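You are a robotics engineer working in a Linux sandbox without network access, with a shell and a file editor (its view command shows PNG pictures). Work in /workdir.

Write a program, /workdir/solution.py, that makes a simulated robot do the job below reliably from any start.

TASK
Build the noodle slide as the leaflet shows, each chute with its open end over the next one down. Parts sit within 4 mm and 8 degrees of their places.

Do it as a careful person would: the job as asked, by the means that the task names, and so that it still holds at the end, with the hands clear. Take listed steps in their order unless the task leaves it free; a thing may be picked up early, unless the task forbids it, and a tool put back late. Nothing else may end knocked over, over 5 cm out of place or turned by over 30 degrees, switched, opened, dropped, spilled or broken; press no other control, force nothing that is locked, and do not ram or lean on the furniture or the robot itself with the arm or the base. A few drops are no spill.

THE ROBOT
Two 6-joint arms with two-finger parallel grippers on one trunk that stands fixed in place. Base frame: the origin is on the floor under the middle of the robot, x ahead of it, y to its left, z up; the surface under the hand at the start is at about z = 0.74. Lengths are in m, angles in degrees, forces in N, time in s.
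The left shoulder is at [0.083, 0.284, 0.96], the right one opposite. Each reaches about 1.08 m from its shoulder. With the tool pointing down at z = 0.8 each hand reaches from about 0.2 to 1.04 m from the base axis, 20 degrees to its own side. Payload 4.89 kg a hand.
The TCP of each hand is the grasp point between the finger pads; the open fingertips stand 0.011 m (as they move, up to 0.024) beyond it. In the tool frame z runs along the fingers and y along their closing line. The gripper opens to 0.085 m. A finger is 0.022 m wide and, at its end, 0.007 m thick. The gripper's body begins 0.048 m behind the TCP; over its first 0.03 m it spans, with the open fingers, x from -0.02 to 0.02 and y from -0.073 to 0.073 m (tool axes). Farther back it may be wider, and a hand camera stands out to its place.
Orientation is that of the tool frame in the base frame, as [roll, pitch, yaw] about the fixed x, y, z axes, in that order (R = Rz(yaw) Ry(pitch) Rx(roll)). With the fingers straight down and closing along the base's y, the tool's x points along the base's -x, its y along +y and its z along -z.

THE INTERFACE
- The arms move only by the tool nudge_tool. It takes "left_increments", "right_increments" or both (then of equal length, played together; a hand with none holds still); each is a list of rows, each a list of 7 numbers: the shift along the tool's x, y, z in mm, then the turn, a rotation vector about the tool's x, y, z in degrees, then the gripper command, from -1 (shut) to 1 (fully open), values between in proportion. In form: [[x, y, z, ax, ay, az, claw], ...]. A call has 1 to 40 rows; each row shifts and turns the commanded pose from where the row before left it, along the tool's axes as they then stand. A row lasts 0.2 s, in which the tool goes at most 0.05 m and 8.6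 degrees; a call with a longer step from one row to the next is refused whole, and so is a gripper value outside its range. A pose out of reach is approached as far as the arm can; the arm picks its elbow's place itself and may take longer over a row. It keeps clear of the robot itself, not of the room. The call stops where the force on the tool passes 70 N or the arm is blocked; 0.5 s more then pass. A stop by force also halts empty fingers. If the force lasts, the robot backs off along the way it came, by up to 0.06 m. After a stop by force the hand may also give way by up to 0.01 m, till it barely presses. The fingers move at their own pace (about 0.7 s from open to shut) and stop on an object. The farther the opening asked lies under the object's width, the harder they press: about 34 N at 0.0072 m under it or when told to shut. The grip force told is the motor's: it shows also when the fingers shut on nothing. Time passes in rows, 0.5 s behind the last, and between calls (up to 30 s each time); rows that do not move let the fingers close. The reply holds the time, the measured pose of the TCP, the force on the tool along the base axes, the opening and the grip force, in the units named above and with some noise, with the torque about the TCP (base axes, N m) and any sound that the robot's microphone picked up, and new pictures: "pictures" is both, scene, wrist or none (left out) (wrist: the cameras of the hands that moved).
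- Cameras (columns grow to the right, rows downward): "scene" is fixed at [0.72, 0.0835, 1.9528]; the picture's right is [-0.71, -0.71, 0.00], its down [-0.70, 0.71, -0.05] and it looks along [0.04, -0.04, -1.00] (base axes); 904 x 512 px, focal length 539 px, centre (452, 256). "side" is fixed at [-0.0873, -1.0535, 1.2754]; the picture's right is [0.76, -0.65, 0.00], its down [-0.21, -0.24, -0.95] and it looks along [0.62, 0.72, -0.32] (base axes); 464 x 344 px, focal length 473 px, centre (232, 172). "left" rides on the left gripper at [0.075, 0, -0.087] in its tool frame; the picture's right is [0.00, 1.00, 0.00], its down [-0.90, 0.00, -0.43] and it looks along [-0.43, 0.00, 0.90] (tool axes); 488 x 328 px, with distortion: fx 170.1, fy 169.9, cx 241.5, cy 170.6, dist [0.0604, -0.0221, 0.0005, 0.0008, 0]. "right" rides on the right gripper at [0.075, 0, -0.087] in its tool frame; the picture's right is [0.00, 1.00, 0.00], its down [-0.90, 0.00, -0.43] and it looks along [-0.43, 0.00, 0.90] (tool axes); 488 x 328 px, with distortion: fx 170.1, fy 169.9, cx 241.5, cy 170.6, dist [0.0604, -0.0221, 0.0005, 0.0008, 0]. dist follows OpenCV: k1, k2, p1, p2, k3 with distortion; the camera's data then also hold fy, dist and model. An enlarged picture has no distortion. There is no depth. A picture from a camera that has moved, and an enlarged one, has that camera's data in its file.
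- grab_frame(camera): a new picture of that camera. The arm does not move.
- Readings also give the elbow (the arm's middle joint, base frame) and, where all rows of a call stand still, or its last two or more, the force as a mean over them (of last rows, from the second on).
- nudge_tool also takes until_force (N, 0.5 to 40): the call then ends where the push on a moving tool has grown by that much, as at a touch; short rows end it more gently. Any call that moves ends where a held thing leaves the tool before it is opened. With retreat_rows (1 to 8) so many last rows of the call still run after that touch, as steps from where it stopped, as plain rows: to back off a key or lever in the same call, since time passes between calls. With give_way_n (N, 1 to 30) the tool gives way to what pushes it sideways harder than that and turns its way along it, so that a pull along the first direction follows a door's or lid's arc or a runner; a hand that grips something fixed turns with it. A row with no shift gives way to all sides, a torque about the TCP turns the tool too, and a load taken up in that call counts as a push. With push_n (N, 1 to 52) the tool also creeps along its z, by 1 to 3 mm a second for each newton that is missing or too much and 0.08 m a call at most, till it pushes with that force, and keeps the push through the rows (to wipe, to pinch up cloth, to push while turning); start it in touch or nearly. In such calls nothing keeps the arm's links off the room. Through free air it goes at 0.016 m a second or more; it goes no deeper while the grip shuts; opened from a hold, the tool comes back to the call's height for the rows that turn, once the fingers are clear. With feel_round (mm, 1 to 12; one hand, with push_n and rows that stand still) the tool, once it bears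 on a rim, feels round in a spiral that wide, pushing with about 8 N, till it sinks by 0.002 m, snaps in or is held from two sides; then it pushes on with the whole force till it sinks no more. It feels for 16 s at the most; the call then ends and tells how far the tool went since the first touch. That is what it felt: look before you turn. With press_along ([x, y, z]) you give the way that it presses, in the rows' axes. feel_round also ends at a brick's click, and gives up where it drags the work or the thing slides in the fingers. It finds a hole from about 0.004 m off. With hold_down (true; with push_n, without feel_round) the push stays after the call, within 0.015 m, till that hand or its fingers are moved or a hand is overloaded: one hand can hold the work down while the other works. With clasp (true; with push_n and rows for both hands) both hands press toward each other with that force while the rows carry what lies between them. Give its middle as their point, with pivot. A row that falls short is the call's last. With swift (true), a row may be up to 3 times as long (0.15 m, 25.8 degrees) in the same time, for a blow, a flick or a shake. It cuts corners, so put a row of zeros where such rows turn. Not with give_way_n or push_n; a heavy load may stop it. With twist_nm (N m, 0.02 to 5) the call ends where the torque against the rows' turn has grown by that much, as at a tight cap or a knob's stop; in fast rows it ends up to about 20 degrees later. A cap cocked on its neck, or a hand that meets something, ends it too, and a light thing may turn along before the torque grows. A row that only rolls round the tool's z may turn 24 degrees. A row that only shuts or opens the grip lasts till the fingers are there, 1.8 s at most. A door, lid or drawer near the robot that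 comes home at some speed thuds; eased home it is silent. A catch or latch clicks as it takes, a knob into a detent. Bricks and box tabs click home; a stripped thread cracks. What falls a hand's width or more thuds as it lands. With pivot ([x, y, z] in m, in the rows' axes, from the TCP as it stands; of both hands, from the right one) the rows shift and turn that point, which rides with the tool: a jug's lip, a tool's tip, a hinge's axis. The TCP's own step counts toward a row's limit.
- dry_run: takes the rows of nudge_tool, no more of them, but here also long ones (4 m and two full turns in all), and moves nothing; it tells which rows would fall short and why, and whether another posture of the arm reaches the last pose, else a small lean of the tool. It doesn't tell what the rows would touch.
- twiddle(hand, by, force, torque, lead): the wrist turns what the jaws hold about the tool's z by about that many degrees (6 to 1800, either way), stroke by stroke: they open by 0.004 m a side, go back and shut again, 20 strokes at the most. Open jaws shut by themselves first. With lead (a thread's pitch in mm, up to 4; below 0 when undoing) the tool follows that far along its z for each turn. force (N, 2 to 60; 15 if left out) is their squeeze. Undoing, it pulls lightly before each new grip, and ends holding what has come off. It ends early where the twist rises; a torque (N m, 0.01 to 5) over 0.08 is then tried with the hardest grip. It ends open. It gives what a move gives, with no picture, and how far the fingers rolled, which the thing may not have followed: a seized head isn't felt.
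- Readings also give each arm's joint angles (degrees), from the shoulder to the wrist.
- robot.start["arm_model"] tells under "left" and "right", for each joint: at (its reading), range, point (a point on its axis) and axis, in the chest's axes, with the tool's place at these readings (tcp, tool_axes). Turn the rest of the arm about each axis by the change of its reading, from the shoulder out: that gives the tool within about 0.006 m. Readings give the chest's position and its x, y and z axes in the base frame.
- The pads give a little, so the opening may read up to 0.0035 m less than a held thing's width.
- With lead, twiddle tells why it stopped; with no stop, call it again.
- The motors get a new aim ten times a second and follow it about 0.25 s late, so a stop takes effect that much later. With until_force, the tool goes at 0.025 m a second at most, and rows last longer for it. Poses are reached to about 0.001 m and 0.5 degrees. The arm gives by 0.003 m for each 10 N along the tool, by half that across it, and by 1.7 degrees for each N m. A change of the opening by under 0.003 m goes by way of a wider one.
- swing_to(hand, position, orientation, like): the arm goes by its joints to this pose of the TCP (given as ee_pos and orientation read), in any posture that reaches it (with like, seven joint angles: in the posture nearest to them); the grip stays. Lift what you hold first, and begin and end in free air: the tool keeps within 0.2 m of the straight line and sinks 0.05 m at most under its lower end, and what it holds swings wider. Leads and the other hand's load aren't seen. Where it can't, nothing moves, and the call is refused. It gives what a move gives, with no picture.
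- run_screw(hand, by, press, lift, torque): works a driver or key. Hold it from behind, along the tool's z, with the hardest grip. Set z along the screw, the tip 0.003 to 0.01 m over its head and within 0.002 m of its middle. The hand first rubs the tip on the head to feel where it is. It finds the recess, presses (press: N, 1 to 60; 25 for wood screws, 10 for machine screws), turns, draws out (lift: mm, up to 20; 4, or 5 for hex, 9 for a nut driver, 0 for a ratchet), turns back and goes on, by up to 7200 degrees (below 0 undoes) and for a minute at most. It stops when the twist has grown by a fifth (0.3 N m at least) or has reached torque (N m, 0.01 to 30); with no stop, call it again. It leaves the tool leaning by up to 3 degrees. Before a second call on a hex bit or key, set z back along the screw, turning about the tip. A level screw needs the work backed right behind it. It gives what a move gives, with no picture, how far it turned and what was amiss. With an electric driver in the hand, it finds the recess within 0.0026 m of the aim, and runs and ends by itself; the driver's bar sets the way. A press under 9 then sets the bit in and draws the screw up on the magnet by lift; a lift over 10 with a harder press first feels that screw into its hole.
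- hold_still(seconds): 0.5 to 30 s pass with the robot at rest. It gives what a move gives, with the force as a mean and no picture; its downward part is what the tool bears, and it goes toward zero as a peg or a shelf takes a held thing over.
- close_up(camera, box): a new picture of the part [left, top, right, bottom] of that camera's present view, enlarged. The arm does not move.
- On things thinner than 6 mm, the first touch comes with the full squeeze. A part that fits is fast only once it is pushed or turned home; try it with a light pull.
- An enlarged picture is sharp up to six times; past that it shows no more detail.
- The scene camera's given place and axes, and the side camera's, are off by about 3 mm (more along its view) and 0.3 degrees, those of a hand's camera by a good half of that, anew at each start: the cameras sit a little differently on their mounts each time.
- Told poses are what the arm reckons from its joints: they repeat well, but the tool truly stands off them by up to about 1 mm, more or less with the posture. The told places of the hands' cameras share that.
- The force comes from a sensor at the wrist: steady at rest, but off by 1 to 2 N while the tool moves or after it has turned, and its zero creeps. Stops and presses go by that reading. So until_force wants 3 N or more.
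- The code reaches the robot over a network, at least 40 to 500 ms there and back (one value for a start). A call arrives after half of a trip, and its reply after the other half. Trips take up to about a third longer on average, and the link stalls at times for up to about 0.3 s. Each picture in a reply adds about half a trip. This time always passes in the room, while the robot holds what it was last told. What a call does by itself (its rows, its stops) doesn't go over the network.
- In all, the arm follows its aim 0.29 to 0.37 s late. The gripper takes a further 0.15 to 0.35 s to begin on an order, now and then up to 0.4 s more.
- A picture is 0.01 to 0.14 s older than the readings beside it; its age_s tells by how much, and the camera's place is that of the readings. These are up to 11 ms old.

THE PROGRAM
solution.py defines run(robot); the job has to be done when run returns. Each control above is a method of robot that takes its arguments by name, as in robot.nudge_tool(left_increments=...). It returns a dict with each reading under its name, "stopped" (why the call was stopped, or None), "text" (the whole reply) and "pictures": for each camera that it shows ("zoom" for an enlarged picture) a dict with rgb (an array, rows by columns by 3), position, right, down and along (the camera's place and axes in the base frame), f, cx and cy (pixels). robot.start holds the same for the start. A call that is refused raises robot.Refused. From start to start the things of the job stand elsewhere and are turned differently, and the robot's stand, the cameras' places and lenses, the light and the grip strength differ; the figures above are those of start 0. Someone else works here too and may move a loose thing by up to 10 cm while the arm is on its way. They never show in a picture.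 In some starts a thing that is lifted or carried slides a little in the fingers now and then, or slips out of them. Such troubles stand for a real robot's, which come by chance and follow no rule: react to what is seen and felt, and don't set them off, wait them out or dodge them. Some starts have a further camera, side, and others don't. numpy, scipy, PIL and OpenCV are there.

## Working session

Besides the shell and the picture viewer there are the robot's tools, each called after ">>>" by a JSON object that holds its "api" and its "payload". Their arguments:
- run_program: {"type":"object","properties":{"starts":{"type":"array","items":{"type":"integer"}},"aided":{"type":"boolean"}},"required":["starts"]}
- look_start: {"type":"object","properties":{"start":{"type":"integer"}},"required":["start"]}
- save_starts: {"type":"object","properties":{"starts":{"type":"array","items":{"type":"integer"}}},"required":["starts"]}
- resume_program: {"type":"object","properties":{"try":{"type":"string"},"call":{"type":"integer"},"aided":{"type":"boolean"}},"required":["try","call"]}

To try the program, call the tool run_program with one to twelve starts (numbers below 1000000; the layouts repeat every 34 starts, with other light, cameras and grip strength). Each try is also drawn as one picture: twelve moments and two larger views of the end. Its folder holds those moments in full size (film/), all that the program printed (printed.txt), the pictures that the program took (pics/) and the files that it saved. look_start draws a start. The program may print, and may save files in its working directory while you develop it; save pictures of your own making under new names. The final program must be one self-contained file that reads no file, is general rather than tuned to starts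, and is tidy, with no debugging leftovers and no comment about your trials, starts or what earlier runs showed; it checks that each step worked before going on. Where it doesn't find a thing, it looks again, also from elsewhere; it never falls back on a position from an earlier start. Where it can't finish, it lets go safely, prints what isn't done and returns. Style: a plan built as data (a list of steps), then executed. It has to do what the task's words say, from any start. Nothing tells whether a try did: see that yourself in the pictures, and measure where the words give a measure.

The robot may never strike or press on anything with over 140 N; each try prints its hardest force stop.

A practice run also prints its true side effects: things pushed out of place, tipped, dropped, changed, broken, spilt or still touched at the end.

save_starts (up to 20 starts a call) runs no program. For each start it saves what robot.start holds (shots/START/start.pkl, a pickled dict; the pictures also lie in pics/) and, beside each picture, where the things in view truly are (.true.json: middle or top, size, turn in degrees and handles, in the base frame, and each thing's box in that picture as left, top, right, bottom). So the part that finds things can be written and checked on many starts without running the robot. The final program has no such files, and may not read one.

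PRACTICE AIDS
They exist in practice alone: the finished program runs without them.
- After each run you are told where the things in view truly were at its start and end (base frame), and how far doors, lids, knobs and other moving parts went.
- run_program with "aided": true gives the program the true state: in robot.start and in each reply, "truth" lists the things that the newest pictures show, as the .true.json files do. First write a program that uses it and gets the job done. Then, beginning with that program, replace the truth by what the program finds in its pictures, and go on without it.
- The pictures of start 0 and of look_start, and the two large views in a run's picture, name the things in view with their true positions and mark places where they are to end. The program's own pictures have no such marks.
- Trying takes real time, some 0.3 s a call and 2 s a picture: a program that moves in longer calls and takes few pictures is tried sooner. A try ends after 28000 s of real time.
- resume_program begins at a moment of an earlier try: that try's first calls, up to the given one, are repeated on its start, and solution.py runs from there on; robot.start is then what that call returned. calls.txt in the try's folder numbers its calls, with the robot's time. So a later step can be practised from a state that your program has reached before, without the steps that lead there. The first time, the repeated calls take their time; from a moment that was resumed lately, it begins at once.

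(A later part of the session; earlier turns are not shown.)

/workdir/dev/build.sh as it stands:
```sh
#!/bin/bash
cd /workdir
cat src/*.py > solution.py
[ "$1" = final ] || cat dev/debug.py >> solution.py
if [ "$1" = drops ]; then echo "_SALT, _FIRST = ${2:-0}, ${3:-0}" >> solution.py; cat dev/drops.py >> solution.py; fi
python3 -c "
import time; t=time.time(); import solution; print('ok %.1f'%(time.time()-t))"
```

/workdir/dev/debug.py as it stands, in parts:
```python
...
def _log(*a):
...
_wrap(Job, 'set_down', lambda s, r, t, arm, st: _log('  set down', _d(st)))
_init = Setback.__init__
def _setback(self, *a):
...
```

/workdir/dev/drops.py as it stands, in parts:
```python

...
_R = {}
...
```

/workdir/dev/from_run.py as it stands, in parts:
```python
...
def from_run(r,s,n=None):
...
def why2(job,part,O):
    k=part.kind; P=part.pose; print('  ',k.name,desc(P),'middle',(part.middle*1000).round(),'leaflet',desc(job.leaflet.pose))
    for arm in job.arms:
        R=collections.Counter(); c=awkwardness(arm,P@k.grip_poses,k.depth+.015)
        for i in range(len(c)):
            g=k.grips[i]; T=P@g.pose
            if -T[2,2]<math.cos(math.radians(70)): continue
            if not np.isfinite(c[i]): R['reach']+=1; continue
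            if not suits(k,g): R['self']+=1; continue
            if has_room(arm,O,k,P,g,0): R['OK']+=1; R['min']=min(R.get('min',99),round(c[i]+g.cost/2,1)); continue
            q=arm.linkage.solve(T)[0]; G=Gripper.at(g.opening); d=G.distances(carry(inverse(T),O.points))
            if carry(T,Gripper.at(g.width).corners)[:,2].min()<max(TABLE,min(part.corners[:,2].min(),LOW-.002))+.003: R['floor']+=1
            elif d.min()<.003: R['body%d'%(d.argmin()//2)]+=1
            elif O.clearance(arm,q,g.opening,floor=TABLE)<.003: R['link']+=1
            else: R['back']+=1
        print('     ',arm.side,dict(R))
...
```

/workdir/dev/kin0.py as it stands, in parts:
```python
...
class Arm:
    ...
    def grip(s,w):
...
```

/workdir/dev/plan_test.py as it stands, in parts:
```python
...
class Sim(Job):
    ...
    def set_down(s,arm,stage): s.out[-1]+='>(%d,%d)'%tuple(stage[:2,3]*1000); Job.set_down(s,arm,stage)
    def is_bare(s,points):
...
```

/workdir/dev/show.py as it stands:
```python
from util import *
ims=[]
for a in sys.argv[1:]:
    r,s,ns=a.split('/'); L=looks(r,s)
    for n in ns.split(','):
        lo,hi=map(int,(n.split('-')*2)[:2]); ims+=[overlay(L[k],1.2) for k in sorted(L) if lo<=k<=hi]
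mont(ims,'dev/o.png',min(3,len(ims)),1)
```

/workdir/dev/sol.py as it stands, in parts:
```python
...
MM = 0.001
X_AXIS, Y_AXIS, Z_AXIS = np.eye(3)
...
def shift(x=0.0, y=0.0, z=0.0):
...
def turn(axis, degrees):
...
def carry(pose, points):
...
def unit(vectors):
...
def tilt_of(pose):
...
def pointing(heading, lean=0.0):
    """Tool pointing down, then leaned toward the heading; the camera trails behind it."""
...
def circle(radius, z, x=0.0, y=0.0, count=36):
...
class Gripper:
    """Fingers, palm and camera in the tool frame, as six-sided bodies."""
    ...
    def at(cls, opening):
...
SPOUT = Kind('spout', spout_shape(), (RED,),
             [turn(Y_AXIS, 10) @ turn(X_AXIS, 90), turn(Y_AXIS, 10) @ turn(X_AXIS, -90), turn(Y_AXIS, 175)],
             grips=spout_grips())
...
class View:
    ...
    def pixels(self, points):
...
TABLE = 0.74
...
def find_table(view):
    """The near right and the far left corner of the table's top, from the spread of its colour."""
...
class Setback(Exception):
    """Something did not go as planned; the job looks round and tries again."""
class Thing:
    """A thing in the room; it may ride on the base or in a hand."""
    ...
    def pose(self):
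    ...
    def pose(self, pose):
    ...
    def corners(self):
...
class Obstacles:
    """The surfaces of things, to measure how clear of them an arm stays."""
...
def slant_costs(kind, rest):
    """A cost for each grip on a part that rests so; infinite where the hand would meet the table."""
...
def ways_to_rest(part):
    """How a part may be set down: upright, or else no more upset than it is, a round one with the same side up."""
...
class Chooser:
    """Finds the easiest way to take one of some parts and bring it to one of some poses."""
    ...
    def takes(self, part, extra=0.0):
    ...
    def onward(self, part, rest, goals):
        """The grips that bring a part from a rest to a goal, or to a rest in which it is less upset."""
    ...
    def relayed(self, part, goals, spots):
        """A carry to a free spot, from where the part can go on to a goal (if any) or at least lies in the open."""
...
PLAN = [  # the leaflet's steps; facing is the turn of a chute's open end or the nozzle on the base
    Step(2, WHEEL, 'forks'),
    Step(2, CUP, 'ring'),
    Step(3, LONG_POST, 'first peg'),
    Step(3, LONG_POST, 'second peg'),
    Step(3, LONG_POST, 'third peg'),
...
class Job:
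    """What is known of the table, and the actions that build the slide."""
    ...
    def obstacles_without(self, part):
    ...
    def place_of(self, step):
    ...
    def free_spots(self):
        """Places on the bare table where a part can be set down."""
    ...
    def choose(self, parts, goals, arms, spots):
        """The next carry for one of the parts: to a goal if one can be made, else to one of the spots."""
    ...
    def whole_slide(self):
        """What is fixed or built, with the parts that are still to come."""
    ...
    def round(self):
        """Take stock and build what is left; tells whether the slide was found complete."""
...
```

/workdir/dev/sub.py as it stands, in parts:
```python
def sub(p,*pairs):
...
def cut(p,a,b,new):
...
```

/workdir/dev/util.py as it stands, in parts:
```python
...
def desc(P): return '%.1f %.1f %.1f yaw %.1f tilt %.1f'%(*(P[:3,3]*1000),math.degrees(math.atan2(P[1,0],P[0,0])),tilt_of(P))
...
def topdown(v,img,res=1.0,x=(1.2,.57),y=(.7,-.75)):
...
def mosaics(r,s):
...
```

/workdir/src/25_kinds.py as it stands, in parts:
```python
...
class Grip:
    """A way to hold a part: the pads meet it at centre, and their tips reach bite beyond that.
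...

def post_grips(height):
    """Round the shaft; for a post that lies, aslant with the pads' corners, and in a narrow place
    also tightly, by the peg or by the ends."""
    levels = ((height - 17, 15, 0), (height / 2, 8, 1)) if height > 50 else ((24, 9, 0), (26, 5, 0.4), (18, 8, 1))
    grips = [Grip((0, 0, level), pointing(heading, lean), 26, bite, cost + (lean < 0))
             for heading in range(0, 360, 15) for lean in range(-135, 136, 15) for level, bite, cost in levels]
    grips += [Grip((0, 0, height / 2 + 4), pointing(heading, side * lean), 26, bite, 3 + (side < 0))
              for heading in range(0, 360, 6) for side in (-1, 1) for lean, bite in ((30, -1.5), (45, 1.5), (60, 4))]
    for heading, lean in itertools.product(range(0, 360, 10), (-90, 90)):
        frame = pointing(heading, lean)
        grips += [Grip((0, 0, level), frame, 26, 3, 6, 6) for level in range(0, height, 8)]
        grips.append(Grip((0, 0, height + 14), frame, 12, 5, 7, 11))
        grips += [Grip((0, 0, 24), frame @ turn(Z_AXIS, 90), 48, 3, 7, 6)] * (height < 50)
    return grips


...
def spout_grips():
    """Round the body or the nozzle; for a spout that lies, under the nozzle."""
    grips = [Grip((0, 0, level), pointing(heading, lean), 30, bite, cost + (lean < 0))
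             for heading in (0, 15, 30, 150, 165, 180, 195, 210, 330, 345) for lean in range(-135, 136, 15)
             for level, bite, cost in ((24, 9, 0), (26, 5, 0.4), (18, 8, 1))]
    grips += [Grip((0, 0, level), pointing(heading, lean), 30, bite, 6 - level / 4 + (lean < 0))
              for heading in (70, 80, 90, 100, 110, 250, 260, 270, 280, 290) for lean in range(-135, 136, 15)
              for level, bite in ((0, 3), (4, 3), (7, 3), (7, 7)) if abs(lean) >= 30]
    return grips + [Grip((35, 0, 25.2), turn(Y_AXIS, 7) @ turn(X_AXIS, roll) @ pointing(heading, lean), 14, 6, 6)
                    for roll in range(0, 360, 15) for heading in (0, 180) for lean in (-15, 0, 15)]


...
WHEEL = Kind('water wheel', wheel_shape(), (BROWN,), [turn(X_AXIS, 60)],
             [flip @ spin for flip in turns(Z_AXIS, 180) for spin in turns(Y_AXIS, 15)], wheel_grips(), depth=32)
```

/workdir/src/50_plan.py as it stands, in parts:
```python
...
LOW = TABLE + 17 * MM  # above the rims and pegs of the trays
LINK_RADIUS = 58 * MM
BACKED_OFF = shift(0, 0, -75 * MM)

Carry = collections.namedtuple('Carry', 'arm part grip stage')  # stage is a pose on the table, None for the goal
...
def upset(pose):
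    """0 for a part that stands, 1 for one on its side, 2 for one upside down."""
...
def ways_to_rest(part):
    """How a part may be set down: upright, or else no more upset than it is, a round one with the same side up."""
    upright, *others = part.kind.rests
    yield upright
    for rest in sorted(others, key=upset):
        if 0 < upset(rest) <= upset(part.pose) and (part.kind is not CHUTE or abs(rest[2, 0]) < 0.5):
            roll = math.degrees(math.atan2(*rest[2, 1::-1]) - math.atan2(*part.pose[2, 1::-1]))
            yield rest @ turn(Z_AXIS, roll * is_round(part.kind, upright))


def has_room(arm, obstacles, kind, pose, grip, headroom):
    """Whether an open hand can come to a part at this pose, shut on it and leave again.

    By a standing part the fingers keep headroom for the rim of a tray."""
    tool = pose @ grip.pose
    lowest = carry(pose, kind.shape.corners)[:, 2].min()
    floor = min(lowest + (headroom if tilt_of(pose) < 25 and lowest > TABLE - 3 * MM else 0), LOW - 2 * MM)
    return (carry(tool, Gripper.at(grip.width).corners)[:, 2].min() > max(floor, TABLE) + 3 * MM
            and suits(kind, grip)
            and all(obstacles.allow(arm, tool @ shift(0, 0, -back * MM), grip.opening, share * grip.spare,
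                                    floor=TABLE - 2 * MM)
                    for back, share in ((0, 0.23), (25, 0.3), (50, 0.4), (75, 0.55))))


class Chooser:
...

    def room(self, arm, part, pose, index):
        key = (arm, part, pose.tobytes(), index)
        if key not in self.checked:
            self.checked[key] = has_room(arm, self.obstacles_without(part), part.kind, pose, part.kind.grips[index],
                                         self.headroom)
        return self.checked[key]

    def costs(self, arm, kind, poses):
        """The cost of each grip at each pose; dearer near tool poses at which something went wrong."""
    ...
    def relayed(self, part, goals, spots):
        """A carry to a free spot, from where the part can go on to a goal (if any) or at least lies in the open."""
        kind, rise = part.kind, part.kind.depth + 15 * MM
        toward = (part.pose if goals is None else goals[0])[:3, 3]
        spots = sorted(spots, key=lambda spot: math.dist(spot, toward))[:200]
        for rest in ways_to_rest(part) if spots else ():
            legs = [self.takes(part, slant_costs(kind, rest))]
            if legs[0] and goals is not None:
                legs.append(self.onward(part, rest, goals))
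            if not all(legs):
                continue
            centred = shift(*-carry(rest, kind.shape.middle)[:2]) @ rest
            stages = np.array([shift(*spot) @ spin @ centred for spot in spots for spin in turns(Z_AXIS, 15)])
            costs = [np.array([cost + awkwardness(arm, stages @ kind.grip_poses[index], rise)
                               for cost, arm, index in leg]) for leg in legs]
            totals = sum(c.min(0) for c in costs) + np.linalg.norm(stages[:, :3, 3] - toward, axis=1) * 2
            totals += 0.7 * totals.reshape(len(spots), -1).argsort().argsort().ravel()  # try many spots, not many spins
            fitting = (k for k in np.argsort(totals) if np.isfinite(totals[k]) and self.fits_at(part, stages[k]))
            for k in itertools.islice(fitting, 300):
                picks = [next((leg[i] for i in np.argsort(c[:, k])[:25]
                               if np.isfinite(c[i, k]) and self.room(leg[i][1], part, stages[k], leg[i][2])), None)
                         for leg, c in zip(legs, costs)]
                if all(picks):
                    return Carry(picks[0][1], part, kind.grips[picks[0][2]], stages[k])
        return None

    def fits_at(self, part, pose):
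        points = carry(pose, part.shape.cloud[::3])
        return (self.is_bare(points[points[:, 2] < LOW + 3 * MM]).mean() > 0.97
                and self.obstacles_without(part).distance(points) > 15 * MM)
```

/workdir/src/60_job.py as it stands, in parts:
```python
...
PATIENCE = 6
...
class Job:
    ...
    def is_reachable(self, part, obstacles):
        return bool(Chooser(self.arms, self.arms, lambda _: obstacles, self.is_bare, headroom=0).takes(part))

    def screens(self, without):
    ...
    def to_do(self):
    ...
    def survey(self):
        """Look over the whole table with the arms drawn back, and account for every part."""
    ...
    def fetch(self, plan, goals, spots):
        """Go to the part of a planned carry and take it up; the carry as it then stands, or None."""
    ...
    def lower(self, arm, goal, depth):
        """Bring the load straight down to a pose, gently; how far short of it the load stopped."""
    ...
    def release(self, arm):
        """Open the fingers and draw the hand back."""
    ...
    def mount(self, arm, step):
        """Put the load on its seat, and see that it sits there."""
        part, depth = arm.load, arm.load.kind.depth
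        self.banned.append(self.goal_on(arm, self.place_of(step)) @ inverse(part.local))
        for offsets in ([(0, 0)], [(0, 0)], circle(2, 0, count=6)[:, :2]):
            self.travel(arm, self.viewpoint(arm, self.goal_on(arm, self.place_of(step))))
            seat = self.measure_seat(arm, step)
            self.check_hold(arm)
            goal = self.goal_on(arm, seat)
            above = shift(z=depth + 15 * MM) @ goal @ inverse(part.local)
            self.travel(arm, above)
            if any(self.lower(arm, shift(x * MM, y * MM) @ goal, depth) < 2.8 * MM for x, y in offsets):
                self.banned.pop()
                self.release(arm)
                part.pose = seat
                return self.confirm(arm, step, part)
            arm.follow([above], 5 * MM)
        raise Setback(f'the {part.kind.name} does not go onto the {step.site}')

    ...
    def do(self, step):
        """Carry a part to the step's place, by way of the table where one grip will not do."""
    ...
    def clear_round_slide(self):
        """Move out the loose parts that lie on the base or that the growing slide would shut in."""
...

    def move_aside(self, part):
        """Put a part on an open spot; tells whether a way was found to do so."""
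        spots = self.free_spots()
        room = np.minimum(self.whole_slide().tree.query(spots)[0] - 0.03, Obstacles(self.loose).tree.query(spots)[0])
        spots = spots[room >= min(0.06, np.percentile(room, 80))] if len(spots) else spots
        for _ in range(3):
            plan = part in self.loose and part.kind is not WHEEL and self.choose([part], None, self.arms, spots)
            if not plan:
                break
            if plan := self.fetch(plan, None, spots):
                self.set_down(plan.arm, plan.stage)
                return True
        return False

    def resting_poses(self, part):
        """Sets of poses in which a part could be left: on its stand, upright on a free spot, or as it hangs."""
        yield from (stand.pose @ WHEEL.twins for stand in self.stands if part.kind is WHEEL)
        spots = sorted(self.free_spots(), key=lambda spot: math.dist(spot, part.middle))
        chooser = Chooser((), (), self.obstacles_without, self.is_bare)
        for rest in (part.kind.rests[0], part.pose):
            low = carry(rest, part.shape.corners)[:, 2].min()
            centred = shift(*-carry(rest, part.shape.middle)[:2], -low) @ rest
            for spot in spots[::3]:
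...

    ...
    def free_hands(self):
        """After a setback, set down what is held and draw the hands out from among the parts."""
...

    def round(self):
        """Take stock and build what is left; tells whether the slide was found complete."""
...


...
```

View /workdir/dev/o.png

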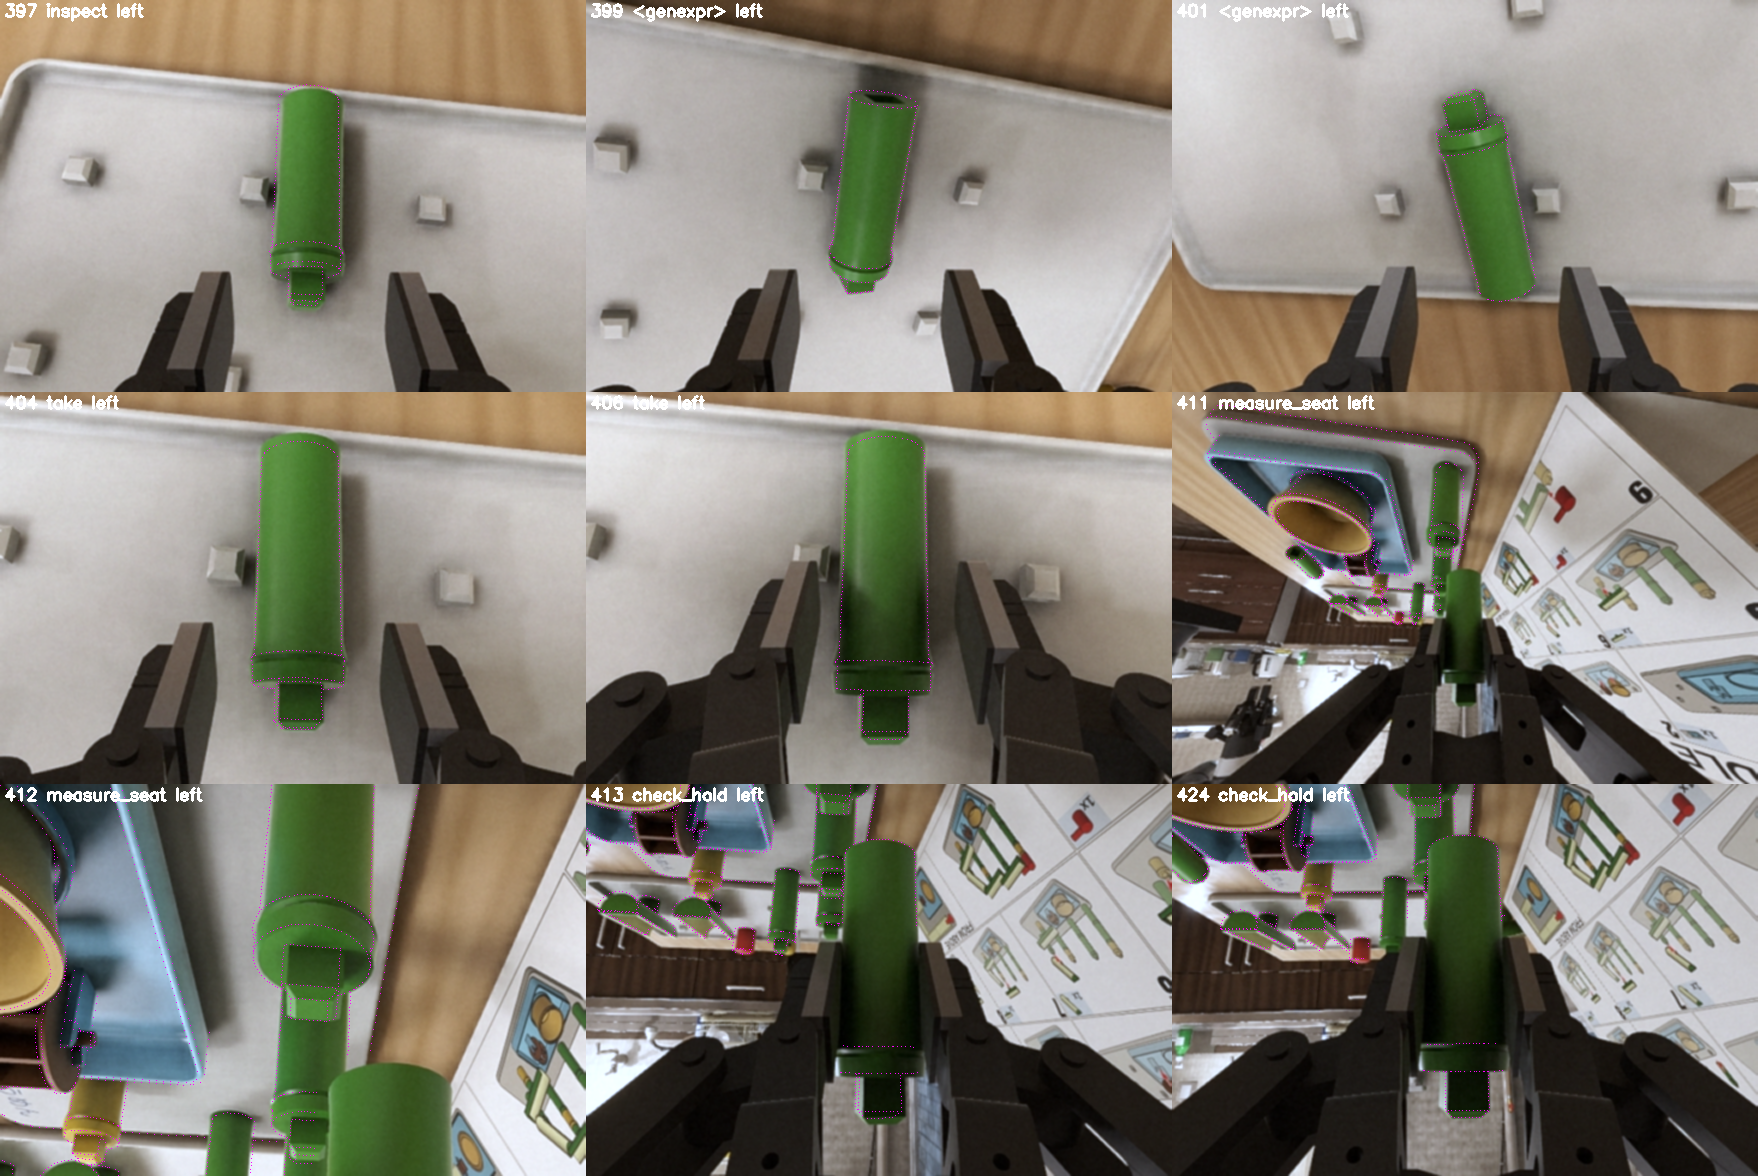

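```bash
cd /workdir/dev; cat > t.py <<'E'
from from_run import *
job=from_run(18,78,678); p=[p for p in job.loose if p.kind is SPOUT][0]; print(len(job.built), desc(job.base.pose)); print(p.pose.round(2))
O=job.obstacles_without(p); why2(job,p,O)
C=Chooser(job.arms,job.arms,job.obstacles_without,job.is_bare,(),0)
for c,a,i in C.takes(p): 
    g=p.kind.grips[i]; print(round(c,1),a.side,g.width,g.cost,[slant_costs(p.kind,r)[i].round(1) for r in ways_to_rest(p)], (g.pose[:3,3]*1000).round(), g.pose[:3,2].round(2))
for r in ways_to_rest(p): print(r.round(2), np.isfinite(slant_costs(p.kind,r)).sum())
E
python3 t.py; sed -n '/^def spout_shape/,/^def /p' ../src/20_shapes.py; cd ..; python3 dev/show.py 18/78/666-678
```

```text
3 833.0 -152.9 740.0 yaw -89.9 tilt 0.0
[[ 0.53  0.11 -0.84  0.93]
 [-0.82 -0.18 -0.55 -0.14]
 [-0.21  0.98 -0.    0.77]
 [ 0.    0.    0.    1.  ]]
   spout 931.0 -144.8 768.8 yaw -56.9 tilt 90.2 middle [ 924. -168.  765.] leaflet 1031.4 -177.9 743.0 yaw 2.6 tilt 0.9
      left {'reach': 392, 'floor': 54}
      right {'reach': 220, 'floor': 72, 'self': 112, 'body0': 26, 'OK': 12, 'min': np.float64(3.2), 'body1': 4}
3.2 right 0.03 5.0 [np.float64(inf), np.float64(0.2), np.float64(inf)] [-3. 20.  9.] [ 0.17 -0.95 -0.26]
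3.2 right 0.03 6.0 [np.float64(inf), np.float64(0.2), np.float64(inf)] [-3. 20.  9.] [ 0.17 -0.95 -0.26]
3.3 right 0.03 5.0 [np.float64(inf), np.float64(0.3), np.float64(inf)] [ 0. 20.  9.] [-0.   -0.97 -0.26]
3.3 right 0.03 6.0 [np.float64(inf), np.float64(0.3), np.float64(inf)] [ 0. 20.  9.] [-0.   -0.97 -0.26]
3.7 right 0.03 7.0 [np.float64(inf), np.float64(0.2), np.float64(inf)] [-3. 20.  5.] [ 0.17 -0.95 -0.26]
3.7 right 0.03 6.0 [np.float64(inf), np.float64(0.2), np.float64(inf)] [-3. 20.  5.] [ 0.17 -0.95 -0.26]
3.7 right 0.03 6.0 [np.float64(inf), np.float64(0.7), np.float64(inf)] [-3. 18. 14.] [ 0.15 -0.85 -0.5 ]
3.8 right 0.03 6.0 [np.float64(inf), np.float64(0.3), np.float64(inf)] [ 0. 20.  5.] [-0.   -0.97 -0.26]
3.8 right 0.03 5.0 [np.float64(inf), np.float64(0.7), np.float64(inf)] [-3. 18. 14.] [ 0.15 -0.85 -0.5 ]
3.8 right 0.03 7.0 [np.float64(inf), np.float64(0.3), np.float64(inf)] [ 0. 20.  5.] [-0.   -0.97 -0.26]
4.2 right 0.03 7.0 [np.float64(inf), np.float64(0.7), np.float64(inf)] [-3. 18. 10.] [ 0.15 -0.85 -0.5 ]
4.3 right 0.03 6.0 [np.float64(inf), np.float64(0.7), np.float64(inf)] [-3. 18. 10.] [ 0.15 -0.85 -0.5 ]
[[1. 0. 0. 0.]
 [0. 1. 0. 0.]
 [0. 0. 1. 0.]
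 [0. 0. 0. 1.]] 258
[[ 0.98  0.17  0.    0.  ]
 [ 0.    0.   -1.    0.  ]
 [-0.17  0.98  0.    0.01]
 [ 0.    0.    0.    1.  ]] 84
[[ 0.98 -0.17  0.    0.  ]
 [ 0.    0.    1.    0.  ]
 [-0.17 -0.98  0.    0.01]
 [ 0.    0.    0.    1.  ]] 84
def spout_shape():
    return Shape(turned([(15, 0), (15, 35), (14, 36.3), (7.5, 37.6), (1, 38)], RED),
                 turned([(7, 13), (7, 47)], RED, shift(0, 0, 29.5) @ turn(Y_AXIS, 97), 24))


def cup_shape():
```

View /workdir/dev/o.png

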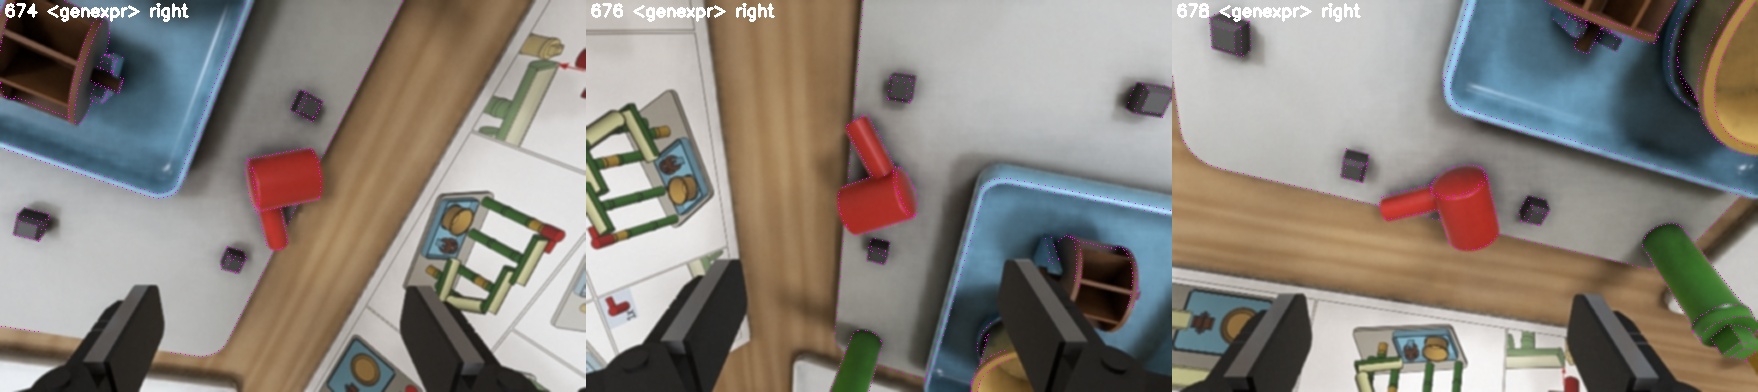

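```bash
cd /workdir/dev; cat > t.py <<'E'
from from_run import *
job=from_run(18,78,678); p=[p for p in job.loose if p.kind is SPOUT][0]
M=list(itertools.islice(mosaics(18,78),0,3)); v=M[2]; job.overview=v; job.table=find_table(v); Sim.is_bare=Job.is_bare
spots=job.free_spots(); print(len(spots))
C=Chooser(job.arms,job.arms,job.obstacles_without,job.is_bare,(),0)
print(C.relayed(p,None,spots))
print(job.choose([p],None,job.arms,spots))
goals=job.place_of(PLAN[-1])@SPOUT.twins
for r in ways_to_rest(p): print(len(C.takes(p,slant_costs(SPOUT,r))),len(C.onward(p,r,goals)))
im=cv2.resize(bgr(v),None,fx=1,fy=1)
room=np.minimum(job.whole_slide().tree.query(spots)[0]-0.03,Obstacles(job.loose).tree.query(spots)[0]); good=room>=min(.06,np.percentile(room,80))
for q,g in zip(v.pixels(spots),good): cv2.circle(im,tuple(q.astype(int).tolist()),4,(0,0,255) if g else (255,0,0),-1)
cv2.imwrite('o.png',cv2.resize(topdown(v,im),None,fx=1,fy=1))
E
python3 t.py
```

```text
222
Carry(arm=<sol.Arm object at 0x7f983214a710>, part=<sol.Thing object at 0x7f982ee3d590>, grip=<sol.Grip object at 0x7f982fa0cbd0>, stage=array([[ 4.92403877e-01,  8.68240888e-02, -8.66025404e-01,
         9.93452181e-01],
       [-8.52868532e-01, -1.50383733e-01, -5.00000000e-01,
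        -2.16639607e-01],
       [-1.73648178e-01,  9.84807753e-01,  6.03020831e-17,
         7.54999934e-01],
       [ 0.00000000e+00,  0.00000000e+00,  0.00000000e+00,
         1.00000000e+00]]))
Carry(arm=<sol.Arm object at 0x7f983214a710>, part=<sol.Thing object at 0x7f982ee3d590>, grip=<sol.Grip object at 0x7f982fa0cbd0>, stage=array([[ 4.92403877e-01,  8.68240888e-02, -8.66025404e-01,
         9.93452181e-01],
       [-8.52868532e-01, -1.50383733e-01, -5.00000000e-01,
        -2.16639607e-01],
       [-1.73648178e-01,  9.84807753e-01,  6.03020831e-17,
         7.54999934e-01],
       [ 0.00000000e+00,  0.00000000e+00,  0.00000000e+00,
         1.00000000e+00]]))
0 87
12 0
0 22
```

View /workdir/dev/o.png

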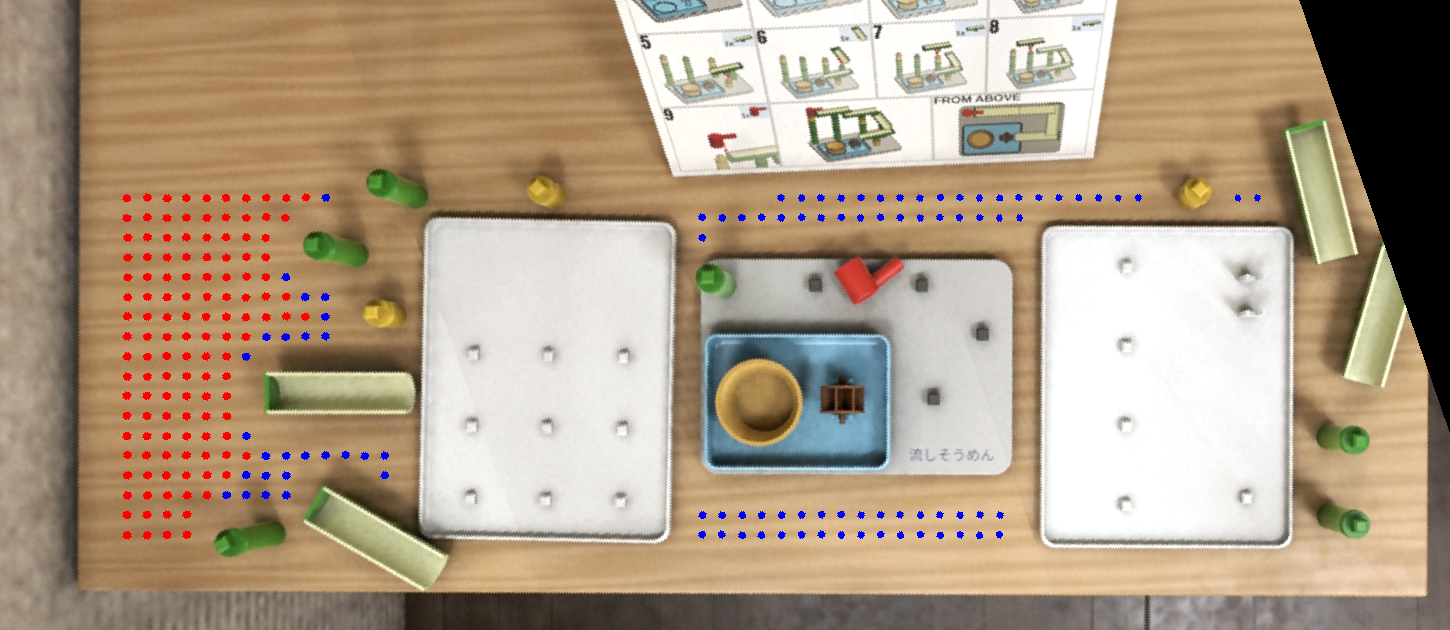

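```bash
cd /workdir/dev; cp -r ../src /tmp/src_018; cat > e.py <<'E'
from sub import *
sub('src/25_kinds.py',
('''def post_grips(height):''','''def corner_grip(level, frame, width, deep, cost):
    """Aslant on a round body, with the foremost corners of the pads at a level and so deep past its axis."""
    onward = unit(frame[:3, 2] * (1, 1, 0))
    across = frame[:3, 0] * math.copysign(1, frame[:3, 0] @ onward)
    return Grip(level * Z_AXIS + deep * onward - 11 * across, frame, width, 0, cost)


def post_grips(height):'''),
('''    grips += [Grip((0, 0, height / 2 + 4), pointing(heading, side * lean), 26, bite, 3 + (side < 0))
              for heading in range(0, 360, 6) for side in (-1, 1) for lean, bite in ((30, -1.5), (45, 1.5), (60, 4))]
''','''    for heading, lean, side in itertools.product(range(0, 360, 6), (30, 45, 60, 75, 105, 120, 135), (-1, 1)):
        level, frame = height / 2 + (11 if lean < 90 else -7), pointing(heading, side * lean)
        grips += [corner_grip(level, frame, 26, deep, cost + (side < 0)) for deep, cost in ((8.8, 3), (5, 8))]
'''),
('''    grips += [Grip((0, 0, level), pointing(heading, lean), 30, bite, 6 - level / 4 + (lean < 0))
              for heading in (70, 80, 90, 100, 110, 250, 260, 270, 280, 290) for lean in range(-135, 136, 15)
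              for level, bite in ((0, 3), (4, 3), (7, 3), (7, 7)) if abs(lean) >= 30]
''','''    for heading, lean in itertools.product((70, 80, 90, 100, 110, 250, 260, 270, 280, 290), range(-135, 136, 15)):
        frame, cost = pointing(heading, lean), 6 + (lean < 0)
        if abs(lean) >= 30:
            grips += [Grip((0, 0, level), frame, 30, bite, cost - level / 4)
                      for level, bite in ((0, 3), (4, 3), (7, 3), (7, 7))]
        if abs(lean) in (45, 60):
            grips += [corner_grip(level, frame, 30, 5.5, cost) for level in (10, 12, 14, 17)]
'''))
sub('src/50_plan.py',
('''BACKED_OFF = ''','''HOVER = 9 * MM  # how far above the table a spout is let go when the fingers reach under its foot
BACKED_OFF = '''),
('''    yield upright
''','''    yield upright
    if part.kind is SPOUT and upset(part.pose):
        yield shift(z=HOVER) @ upright
'''),
('''def has_room(arm, obstacles, kind, pose, grip, headroom):
    """Whether an open hand can come to a part at this pose, shut on it and leave again.

    By a standing part the fingers keep headroom for the rim of a tray."""
    tool = pose @ grip.pose
    lowest = carry(pose, kind.shape.corners)[:, 2].min()
    floor = min(lowest + (headroom if tilt_of(pose) < 25 and lowest > TABLE - 3 * MM else 0), LOW - 2 * MM)
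    return (carry(tool, Gripper.at(grip.width).corners)[:, 2].min() > max(floor, TABLE) + 3 * MM
''','''def floor_by(part, headroom):
    """How low the fingers may go by a part; by one that stands they keep headroom for the rim of a tray."""
    lowest = part.corners[:, 2].min()
    standing = tilt_of(part.pose) < 25 and lowest > TABLE - 3 * MM
    return np.clip(lowest + headroom * standing, TABLE, LOW - 2 * MM)


def has_room(arm, obstacles, kind, pose, grip, floor):
    """Whether an open hand can come to a part at this pose, shut on it and leave again."""
    tool = pose @ grip.pose
    return (carry(tool, Gripper.at(grip.width).corners)[:, 2].min() > floor + 3 * MM
'''),
('''    def room(self, arm, part, pose, index):
        key = (arm, part, pose.tobytes(), index)
        if key not in self.checked:
            self.checked[key] = has_room(arm, self.obstacles_without(part), part.kind, pose, part.kind.grips[index],
                                         self.headroom)
''','''    def room(self, arm, part, pose, index, floor=None):
        key = (arm, part, pose.tobytes(), index)
        if key not in self.checked:
            kind, floor = part.kind, floor or floor_by(Thing(part.kind, pose), self.headroom)
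            self.checked[key] = has_room(arm, self.obstacles_without(part), kind, pose, kind.grips[index], floor)
'''),
('''                picks = [next((leg[i] for i in np.argsort(c[:, k])[:25]
                               if np.isfinite(c[i, k]) and self.room(leg[i][1], part, stages[k], leg[i][2])), None)
                         for leg, c in zip(legs, costs)]
                if all(picks):
                    return Carry(picks[0][1], part, kind.grips[picks[0][2]], stages[k])
        return None
''','''                picks = [self.best_at(part, stages[k], leg, c[:, k]) for leg, c in zip(legs, costs)]
                if all(picks):
                    arm, index = picks[0]
                    return Carry(arm, part, kind.grips[index], stages[k])
        return None

    def best_at(self, part, stage, options, costs):
        """Arm and grip index of the cheapest option that has room at a pose on the bare table, or None."""
        cheapest = (options[k][1:] for k in np.argsort(costs)[:25] if np.isfinite(costs[k]))
        return next(((arm, index) for arm, index in cheapest if self.room(arm, part, stage, index, TABLE)), None)
'''),
('''        return (self.is_bare(points[points[:, 2] < LOW + 3 * MM]).mean() > 0.97''','''        return (self.is_bare(points[points[:, 2] < points[:, 2].min() + 20 * MM]).mean() > 0.97'''))
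sub('src/60_job.py',
('''        return bool(Chooser(self.arms, self.arms, lambda _: obstacles, self.is_bare, headroom=0).takes(part))
''','''        """Whether a part could be carried to a free spot if there were only these obstacles."""
        chooser = Chooser(self.arms, self.arms, lambda _: obstacles, self.is_bare, headroom=0)
        return chooser.relayed(part, None, self.free_spots()) is not None
'''),
('''        for offsets in ([(0, 0)], [(0, 0)], circle(2, 0, count=6)[:, :2]):
''','''        twists = [turn(Z_AXIS, angle) for angle in (10, -10, 22, -22, 35, -35) if part.kind.height]
        shifts = [shift(*offset * MM) for offset in circle(2, 0, count=6)]
        for trials in ([np.eye(4)], [np.eye(4), *twists[:2]], shifts + twists[2:]):
'''),
('''self.lower(arm, shift(x * MM, y * MM) @ goal, depth) < 2.8 * MM for x, y in offsets)''','''self.lower(arm, goal @ trial, depth) < 2.8 * MM for trial in trials)'''),
('''        self.release(arm)
        part.pose = stage
''','''        self.release(arm)
        part.pose = shift(z=TABLE - carry(stage, part.shape.corners)[:, 2].min()) @ stage
'''))
cut('src/60_job.py','''    def move_aside(self, part):''','''    def resting_poses''','''    def move_aside(self, part):
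        """Put a part on a spot as open as can be reached; tells whether a way was found to do so."""
        spots = self.free_spots()
        approaches = spots[:, None] - np.outer((0, 0.05, 0.1), X_AXIS)
        room = np.minimum(self.whole_slide().tree.query(approaches)[0].min(1) - 0.03,
                          Obstacles(self.loose).tree.query(spots)[0])
        for wide in (spots[room > least] for least in (0.06, 0.05, 0.035, 0.015)):
            plan = part in self.loose and part.kind is not WHEEL and self.choose([part], None, self.arms, wide)
            if plan and (plan := self.fetch(plan, None, wide)):
                self.set_down(plan.arm, plan.stage)
                return True
        return False

''')
cut('src/60_job.py','''    def round(self):''',None,'''    def attempt(self):
        """Take stock and build what is left; tells whether the slide was found complete."""
        self.free_hands()
        self.survey()
        if not self.to_do():
            return True
        self.clear_round_slide()
        for step in self.to_do():
            self.do(step)
        return False


def guarded(action, *arguments):
    """The result of an action, or None if it ran into trouble."""
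    try:
        return action(*arguments)
    except Exception as trouble:
        print(f'{type(trouble).__name__}: {trouble}')
        return None


def run(robot):
    job = Job(robot)
    most, vain = 0, 0
    while vain < PATIENCE and not guarded(job.attempt):
        most, vain = (len(job.built), 0) if len(job.built) > most else (most, vain + 1)
    guarded(job.free_hands)
    for arm in job.arms:
        guarded(job.park, arm)
    if job.to_do():
        print('Not done:', ', '.join(f'{step.kind.name} on the {step.site}' for step in job.to_do()))
''')
sub('dev/plan_test.py',('has_room(arm,O,k,P,g,0)','has_room(arm,O,k,P,g,floor_by(Thing(k,P),0))'))
sub('dev/from_run.py',('has_room(arm,O,k,P,g,0)','has_room(arm,O,k,P,g,floor_by(Thing(k,P),0))'))
sub('dev/debug.py',('''_init = Setback.__init__''','''_guarded = guarded
def guarded(action, *a):
    def inner(*a):
        try: return action(*a)
        except Setback: raise
        except Exception: _log('CRASH', _tb.format_exc()); print(_tb.format_exc()[-400:]); raise
    return _guarded(inner, *a)
_init = Setback.__init__'''))
E
python3 e.py; python3 from_run.py; cat > t2.py <<'E'
from from_run import *
def finish(job,tag):
    errs=[]; t0=time.time()
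    for a in job.arms: a.pose=a.rest
    for rnd in range(3):
        try:
            job.free_hands(); job.clear_round_slide(); job.out.append('|')
            for step in job.to_do(): job.do(step)
            break
        except Setback as e: errs.append(str(e))
    odd=[o for o in job.out if '/' in o or '>' in o or o=='|' or int(o[4:])>45]
    print('FAIL' if len(errs)==3 else 'ok  ',tag,'%.0fs'%(time.time()-t0),errs[:2] or '',' '.join(odd)[:500],flush=True)
for s,n in ((72,None),(74,None),(77,None),(78,423),(78,678)):
    finish(from_run(18,s,n),s)
E
python3 t2.py
```

```text
72 base 832.0 -53.0 740.0 yaw -90.1 tilt 0.0
   long post 939.9 -8.2 756.0 yaw 91.3 tilt 90.5 middle [982.  -7. 756.] leaflet 1030.0 -66.1 744.3 yaw 2.6 tilt 1.1
      left {'floor': 146, 'reach': 943, 'self': 12, 'OK': 19, 'min': np.float64(2.7), 'body5': 8}
      right {'reach': 934, 'self': 14, 'floor': 151, 'OK': 21, 'min': np.float64(2.3), 'body5': 8}
74 base 875.7 -53.5 740.0 yaw -91.1 tilt 0.0
   long post 921.3 65.2 767.2 yaw 65.1 tilt 90.3 middle [959.  48. 767.] leaflet 1042.3 -10.0 746.0 yaw -0.5 tilt 1.3
      left {'reach': 888, 'self': 16, 'floor': 196, 'body0': 38, 'body2': 4, 'body3': 2}
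      right {'reach': 888, 'self': 10, 'floor': 228, 'body0': 10, 'body2': 4, 'body3': 2, 'body1': 2}
77 base 852.7 -99.5 739.9 yaw -92.2 tilt 0.0
   long post 959.4 -108.6 766.9 yaw 112.7 tilt 101.4 middle [999. -97. 759.] leaflet 1038.5 -79.0 744.8 yaw 0.8 tilt 1.3
      left {'reach': 988, 'floor': 44, 'self': 2, 'body3': 10}
      right {'reach': 872, 'floor': 68, 'self': 19, 'OK': 62, 'min': np.float64(1.5), 'body3': 16, 'link': 7}
   long post 985.3 35.0 753.5 yaw 5.6 tilt 90.6 middle [989.  -7. 753.] leaflet 1038.5 -79.0 744.8 yaw 0.8 tilt 1.3
      left {'reach': 912, 'self': 8, 'floor': 210, 'body0': 2}
      right {'reach': 866, 'floor': 260, 'self': 6}
   long post 1026.9 68.9 756.3 yaw 1.3 tilt 91.0 middle [1028.   27.  756.] leaflet 1038.5 -79.0 744.8 yaw 0.8 tilt 1.3
      left {'reach': 958, 'self': 6, 'floor': 176}
      right {'reach': 1062, 'floor': 78}
ok   72 42s  lo:l15>(910,440) sh:r0>(910,-519) lo:r0>(730,-539) lo:r14>(970,-559) lo:l15>(750,440) lo:l29/w26/c9>(910,518) | lo:l15/w26/c3>(699,-130) lo:l45/w26/c3
FAIL 74 12s ['no grip is free on a long post', 'no grip is free on a long post'] | | |
FAIL 77 16s ['no grip is free on a long post', 'no grip is free on a long post'] lo:r22/w26/c8>(684,-99) | lo:r45/w26/c3 | |
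ok   78 72s  ch:r16>(936,-641) ch:r14>(657,351) ch:r0>(703,-661) ch:l30>(917,351) sh:r14>(820,-624) sh:l29>(820,335) lo:l29>(780,395) lo:l29>(860,415) sh:l29>(740,455) lo:l44/w26/c3>(960,475) lo:l44>(880,495) lo:l29>(800,495) sp:r53/w30/c6>(675,-109) | lo:l45/w26/c3 sh:l45/w26/c3 ch:l27/w6/c8
ok   78 14s  sp:r45/w30/c7>(675,-109) | ch:l23/w5/c8
```

```bash
cd /workdir; grep -c "corner_grip\|HOVER" src/*.py | grep -v ":0"; (time python3 dev/plan_test.py 0 1 2 3 4 5 6 7 8 9 > /tmp/a.txt) 2>&1 | grep real & python3 dev/plan_test.py 10 11 12 13 14 15 16 17 18 19 > /tmp/b.txt; wait; cat /tmp/a.txt /tmp/b.txt
```

```text
src/25_kinds.py:3
src/50_plan.py:2
real	3m27.339s
0 ok 21s | ch:r33/w40/c2 sp:l0>(740,64)
1 ok 20s |
2 ok 26s | ch:r16>(673,-101) sp:r0>(685,179)
3 ok 21s lo:l15>(980,515) ch:r45/w4/c6>(944,-424) | ch:r16/w4/c6 ch:l30/w40/c2 sp:r0>(695,179)
4 ok 17s |
5 ok 19s | ch:r19/w40/c5 sp:r0>(700,181)
6 ok 19s | ch:r33/w40/c2 sp:r0>(740,74)
7 ok 21s lo:l15>(920,485) |
8 ok 18s ch:r27/w6/c8>(949,-581) |
9 ok 23s | ch:r30>(677,-146)
10 ok 20s |
11 ok 19s | ch:r30/w4/c7
12 ok 17s |
13 ok 17s |
14 ok 18s | ch:r23/w5/c8 sp:r30>(709,183)
15 ok 24s | sh:l45>(750,-179) sp:r0>(744,-51)
16 ok 19s ch:r45/w4/c6>(953,-517) |
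17 ok 25s | ch:r30>(689,-206)
18 ok 20s lo:l30>(845,430) |
19 ok 18s |
```

```bash
cd /workdir; timeout 560 python3 dev/drop_test.py long - "range(0,24)" > /tmp/a.txt & timeout 560 python3 dev/drop_test.py spout - "range(0,14)" > /tmp/b.txt; wait; cut -c1-200 /tmp/a.txt /tmp/b.txt
```

```text
ok   0 k8 long post 747.2 21.8 754.7 yaw 25.8 tilt 90.0  4s  | lo:r45/w26/c3
ok   1 k4 long post 662.2 464.1 754.7 yaw 109.2 tilt 90.0  10s  | lo:l30/w26/c3
ok   2 k8 long post 731.1 462.6 754.7 yaw 168.3 tilt 90.0  5s  | lo:l45/w26/c3
ok   3 k7 long post 667.6 92.6 741.0 yaw -178.2 tilt 0.0  8s  ch:r45/w4/c6>(944,-424) |
ok   4 k7 long post 764.7 306.3 754.7 yaw 144.8 tilt 90.0  5s  | lo:l45/w26/c3
ok   5 k7 long post 868.8 349.2 741.0 yaw 85.2 tilt 0.0  6s  |
ok   6 k4 long post 817.8 166.3 754.7 yaw 64.8 tilt 90.0  10s  | lo:r45/w26/c3
ok   7 k8 long post 825.2 250.4 754.7 yaw 178.4 tilt 90.0  6s  | lo:l30/w26/c8
ok   8 k7 long post 667.1 106.3 754.7 yaw -93.1 tilt 90.0  8s  ch:r27/w6/c8>(949,-581) | lo:l30/w26/c3
ok   9 k4 long post 661.7 195.2 754.7 yaw -6.0 tilt 90.0  13s  | lo:l45/w26/c3
ok   10 k7 long post 975.4 123.4 754.7 yaw -62.9 tilt 90.0  6s  | lo:l45/w26/c3
ok   11 k2 long post 782.8 301.6 754.7 yaw 46.7 tilt 90.0  17s  | lo:l4>(716,-73) lo:l45/w26/c3
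ok   12 k5 long post 904.1 147.3 754.7 yaw -92.4 tilt 90.0  8s  | lo:r30/w26/c3
ok   13 k8 long post 815.6 117.5 756.0 yaw -26.5 tilt 0.0 BASE(1,-72) 10s  lo:l0>(820,530) |
ok   14 k2 long post 835.5 438.6 754.7 yaw 85.0 tilt 90.0  12s  | lo:l45/w26/c4
ok   15 k8 long post 926.8 -79.1 769.7 yaw -90.5 tilt 90.0 BASE(-72,81) 58s  lo:r30>(810,-619) sh:r0>(730,-619) lo:r45/w26/c3>(710,440) lo:r60/w26/c3>(830,340) lo:l45>(970,340) lo:l45/w26/c4>(910,418)
ok   16 k5 long post 944.8 -19.1 769.7 yaw -109.6 tilt 90.0 BASE(93,104) 10s  lo:r13/w26/c6>(839,70) ch:r45/w4/c6>(953,-517) | lo:l30/w26/c3
ok   17 k7 long post 861.7 130.0 754.7 yaw 24.1 tilt 90.0  7s  | lo:l45/w26/c3
ok   18 k8 long post 865.5 200.0 754.7 yaw 112.9 tilt 90.0  9s  | lo:l0>(695,-9) lo:r45/w26/c3
ok   19 k5 long post 697.6 113.9 756.0 yaw 120.1 tilt 0.0 BASE(102,-6) 13s  lo:l0>(705,530) |
ok   20 k8 long post 872.8 136.1 754.7 yaw 18.4 tilt 90.0  3s  | lo:l60/w26/c3
ok   21 k3 long post 758.9 193.1 754.7 yaw -15.0 tilt 90.0  13s  | lo:l45/w26/c3
ok   22 k7 long post 994.2 220.3 754.7 yaw 38.7 tilt 90.0  5s  | lo:l45/w26/c3
ok   23 k2 long post 845.0 367.5 754.7 yaw 4.6 tilt 90.0  18s  lo:l15>(980,515) ch:r45/w4/c6>(944,-424) | lo:l30/w26/c3
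ok   0 k15 spout 662.6 -21.8 779.1 yaw -41.9 tilt 175.0  3s  | sp:l60/w30/c4>(735,77) sp:l45/w30/c6>(736,85)
ok   1 k15 spout 841.5 -429.2 756.0 yaw 163.3 tilt 90.0  4s  | sp:r30/w30/c7>(740,-214)
ok   2 k15 spout 864.1 -381.3 756.0 yaw -132.1 tilt 90.0  3s  | sp:r31/w30/c6>(674,199) sp:l45/w30/c6>(704,203)
ok   3 k15 spout 799.7 -200.6 756.0 yaw 140.8 tilt 90.0  4s  | sp:r10/w30/c4>(677,170) sp:l30/w30/c7>(888,523)
ok   4 k15 spout 988.5 54.5 756.0 yaw -106.2 tilt 90.0  80s  ch:r21>(926,-536) ch:r8>(713,-556) ch:l30>(870,475) ch:l15>(750,475) sh:l30>(950,440) sh:l15>(950,520) lo:l30>(670,520) lo:l15>(810,580) sh
ok   5 k15 spout 837.8 -90.1 771.0 yaw -125.1 tilt 90.0 BASE(140,-41) 28s  ch:l16>(663,-111) ch:r21>(936,-451) ch:l16>(978,540) ch:l8>(820,560) sp:r30/w30/c7>(804,-430) | sp:r0>(700,181)
ok   6 k15 spout 926.0 -61.9 771.0 yaw -77.3 tilt 90.0 BASE(19,72) 33s  ch:r26/w40/c3>(668,-73) ch:r21>(667,-206) ch:r15>(668,46) ch:r0>(940,-528) sp:r30/w30/c4>(809,-505) | ch:r33/w40/c2 sp:r30/w30/c
ok   7 k15 spout 798.1 -504.7 756.0 yaw 109.1 tilt 90.0  4s  | sp:r31/w30/c5>(688,99)
ok   8 k15 spout 817.3 -241.0 771.0 yaw 86.9 tilt 90.0 BASE(128,-15) 28s  ch:r21>(921,-596) ch:r16>(728,-616) ch:r30>(662,376) ch:l16>(922,396) sp:l45/w30/c4>(822,355) | ch:l21/w40/c7 sp:l30/w30/c7>(6
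ok   9 k15 spout 759.4 -463.8 779.1 yaw 102.5 tilt 175.0  3s  | sp:r44/w30/c4>(685,12) sp:r45/w30/c6>(709,-1)
ok   10 k15 spout 731.7 -343.0 756.0 yaw -24.0 tilt 90.0  4s  | sp:r45/w30/c6>(720,318)
ok   11 k15 spout 651.1 -103.9 779.1 yaw -47.2 tilt 175.0  3s  | sp:l58/w30/c6>(702,-70) sp:l45/w30/c7>(688,-83)
ok   12 k15 spout 673.5 -193.9 756.0 yaw 150.8 tilt 90.0  3s  | sp:r45/w30/c6>(670,54)
ok   13 k15 spout 888.2 -155.4 779.1 yaw -76.9 tilt 175.0  13s  | sp:r58/w30/c6>(903,-410) sp:r45/w30/c6>(896,-109)
```

```bash
cd /workdir; dev/build.sh; grep -c "DROP" solution.py
```

```text
ok 0.8
0
```

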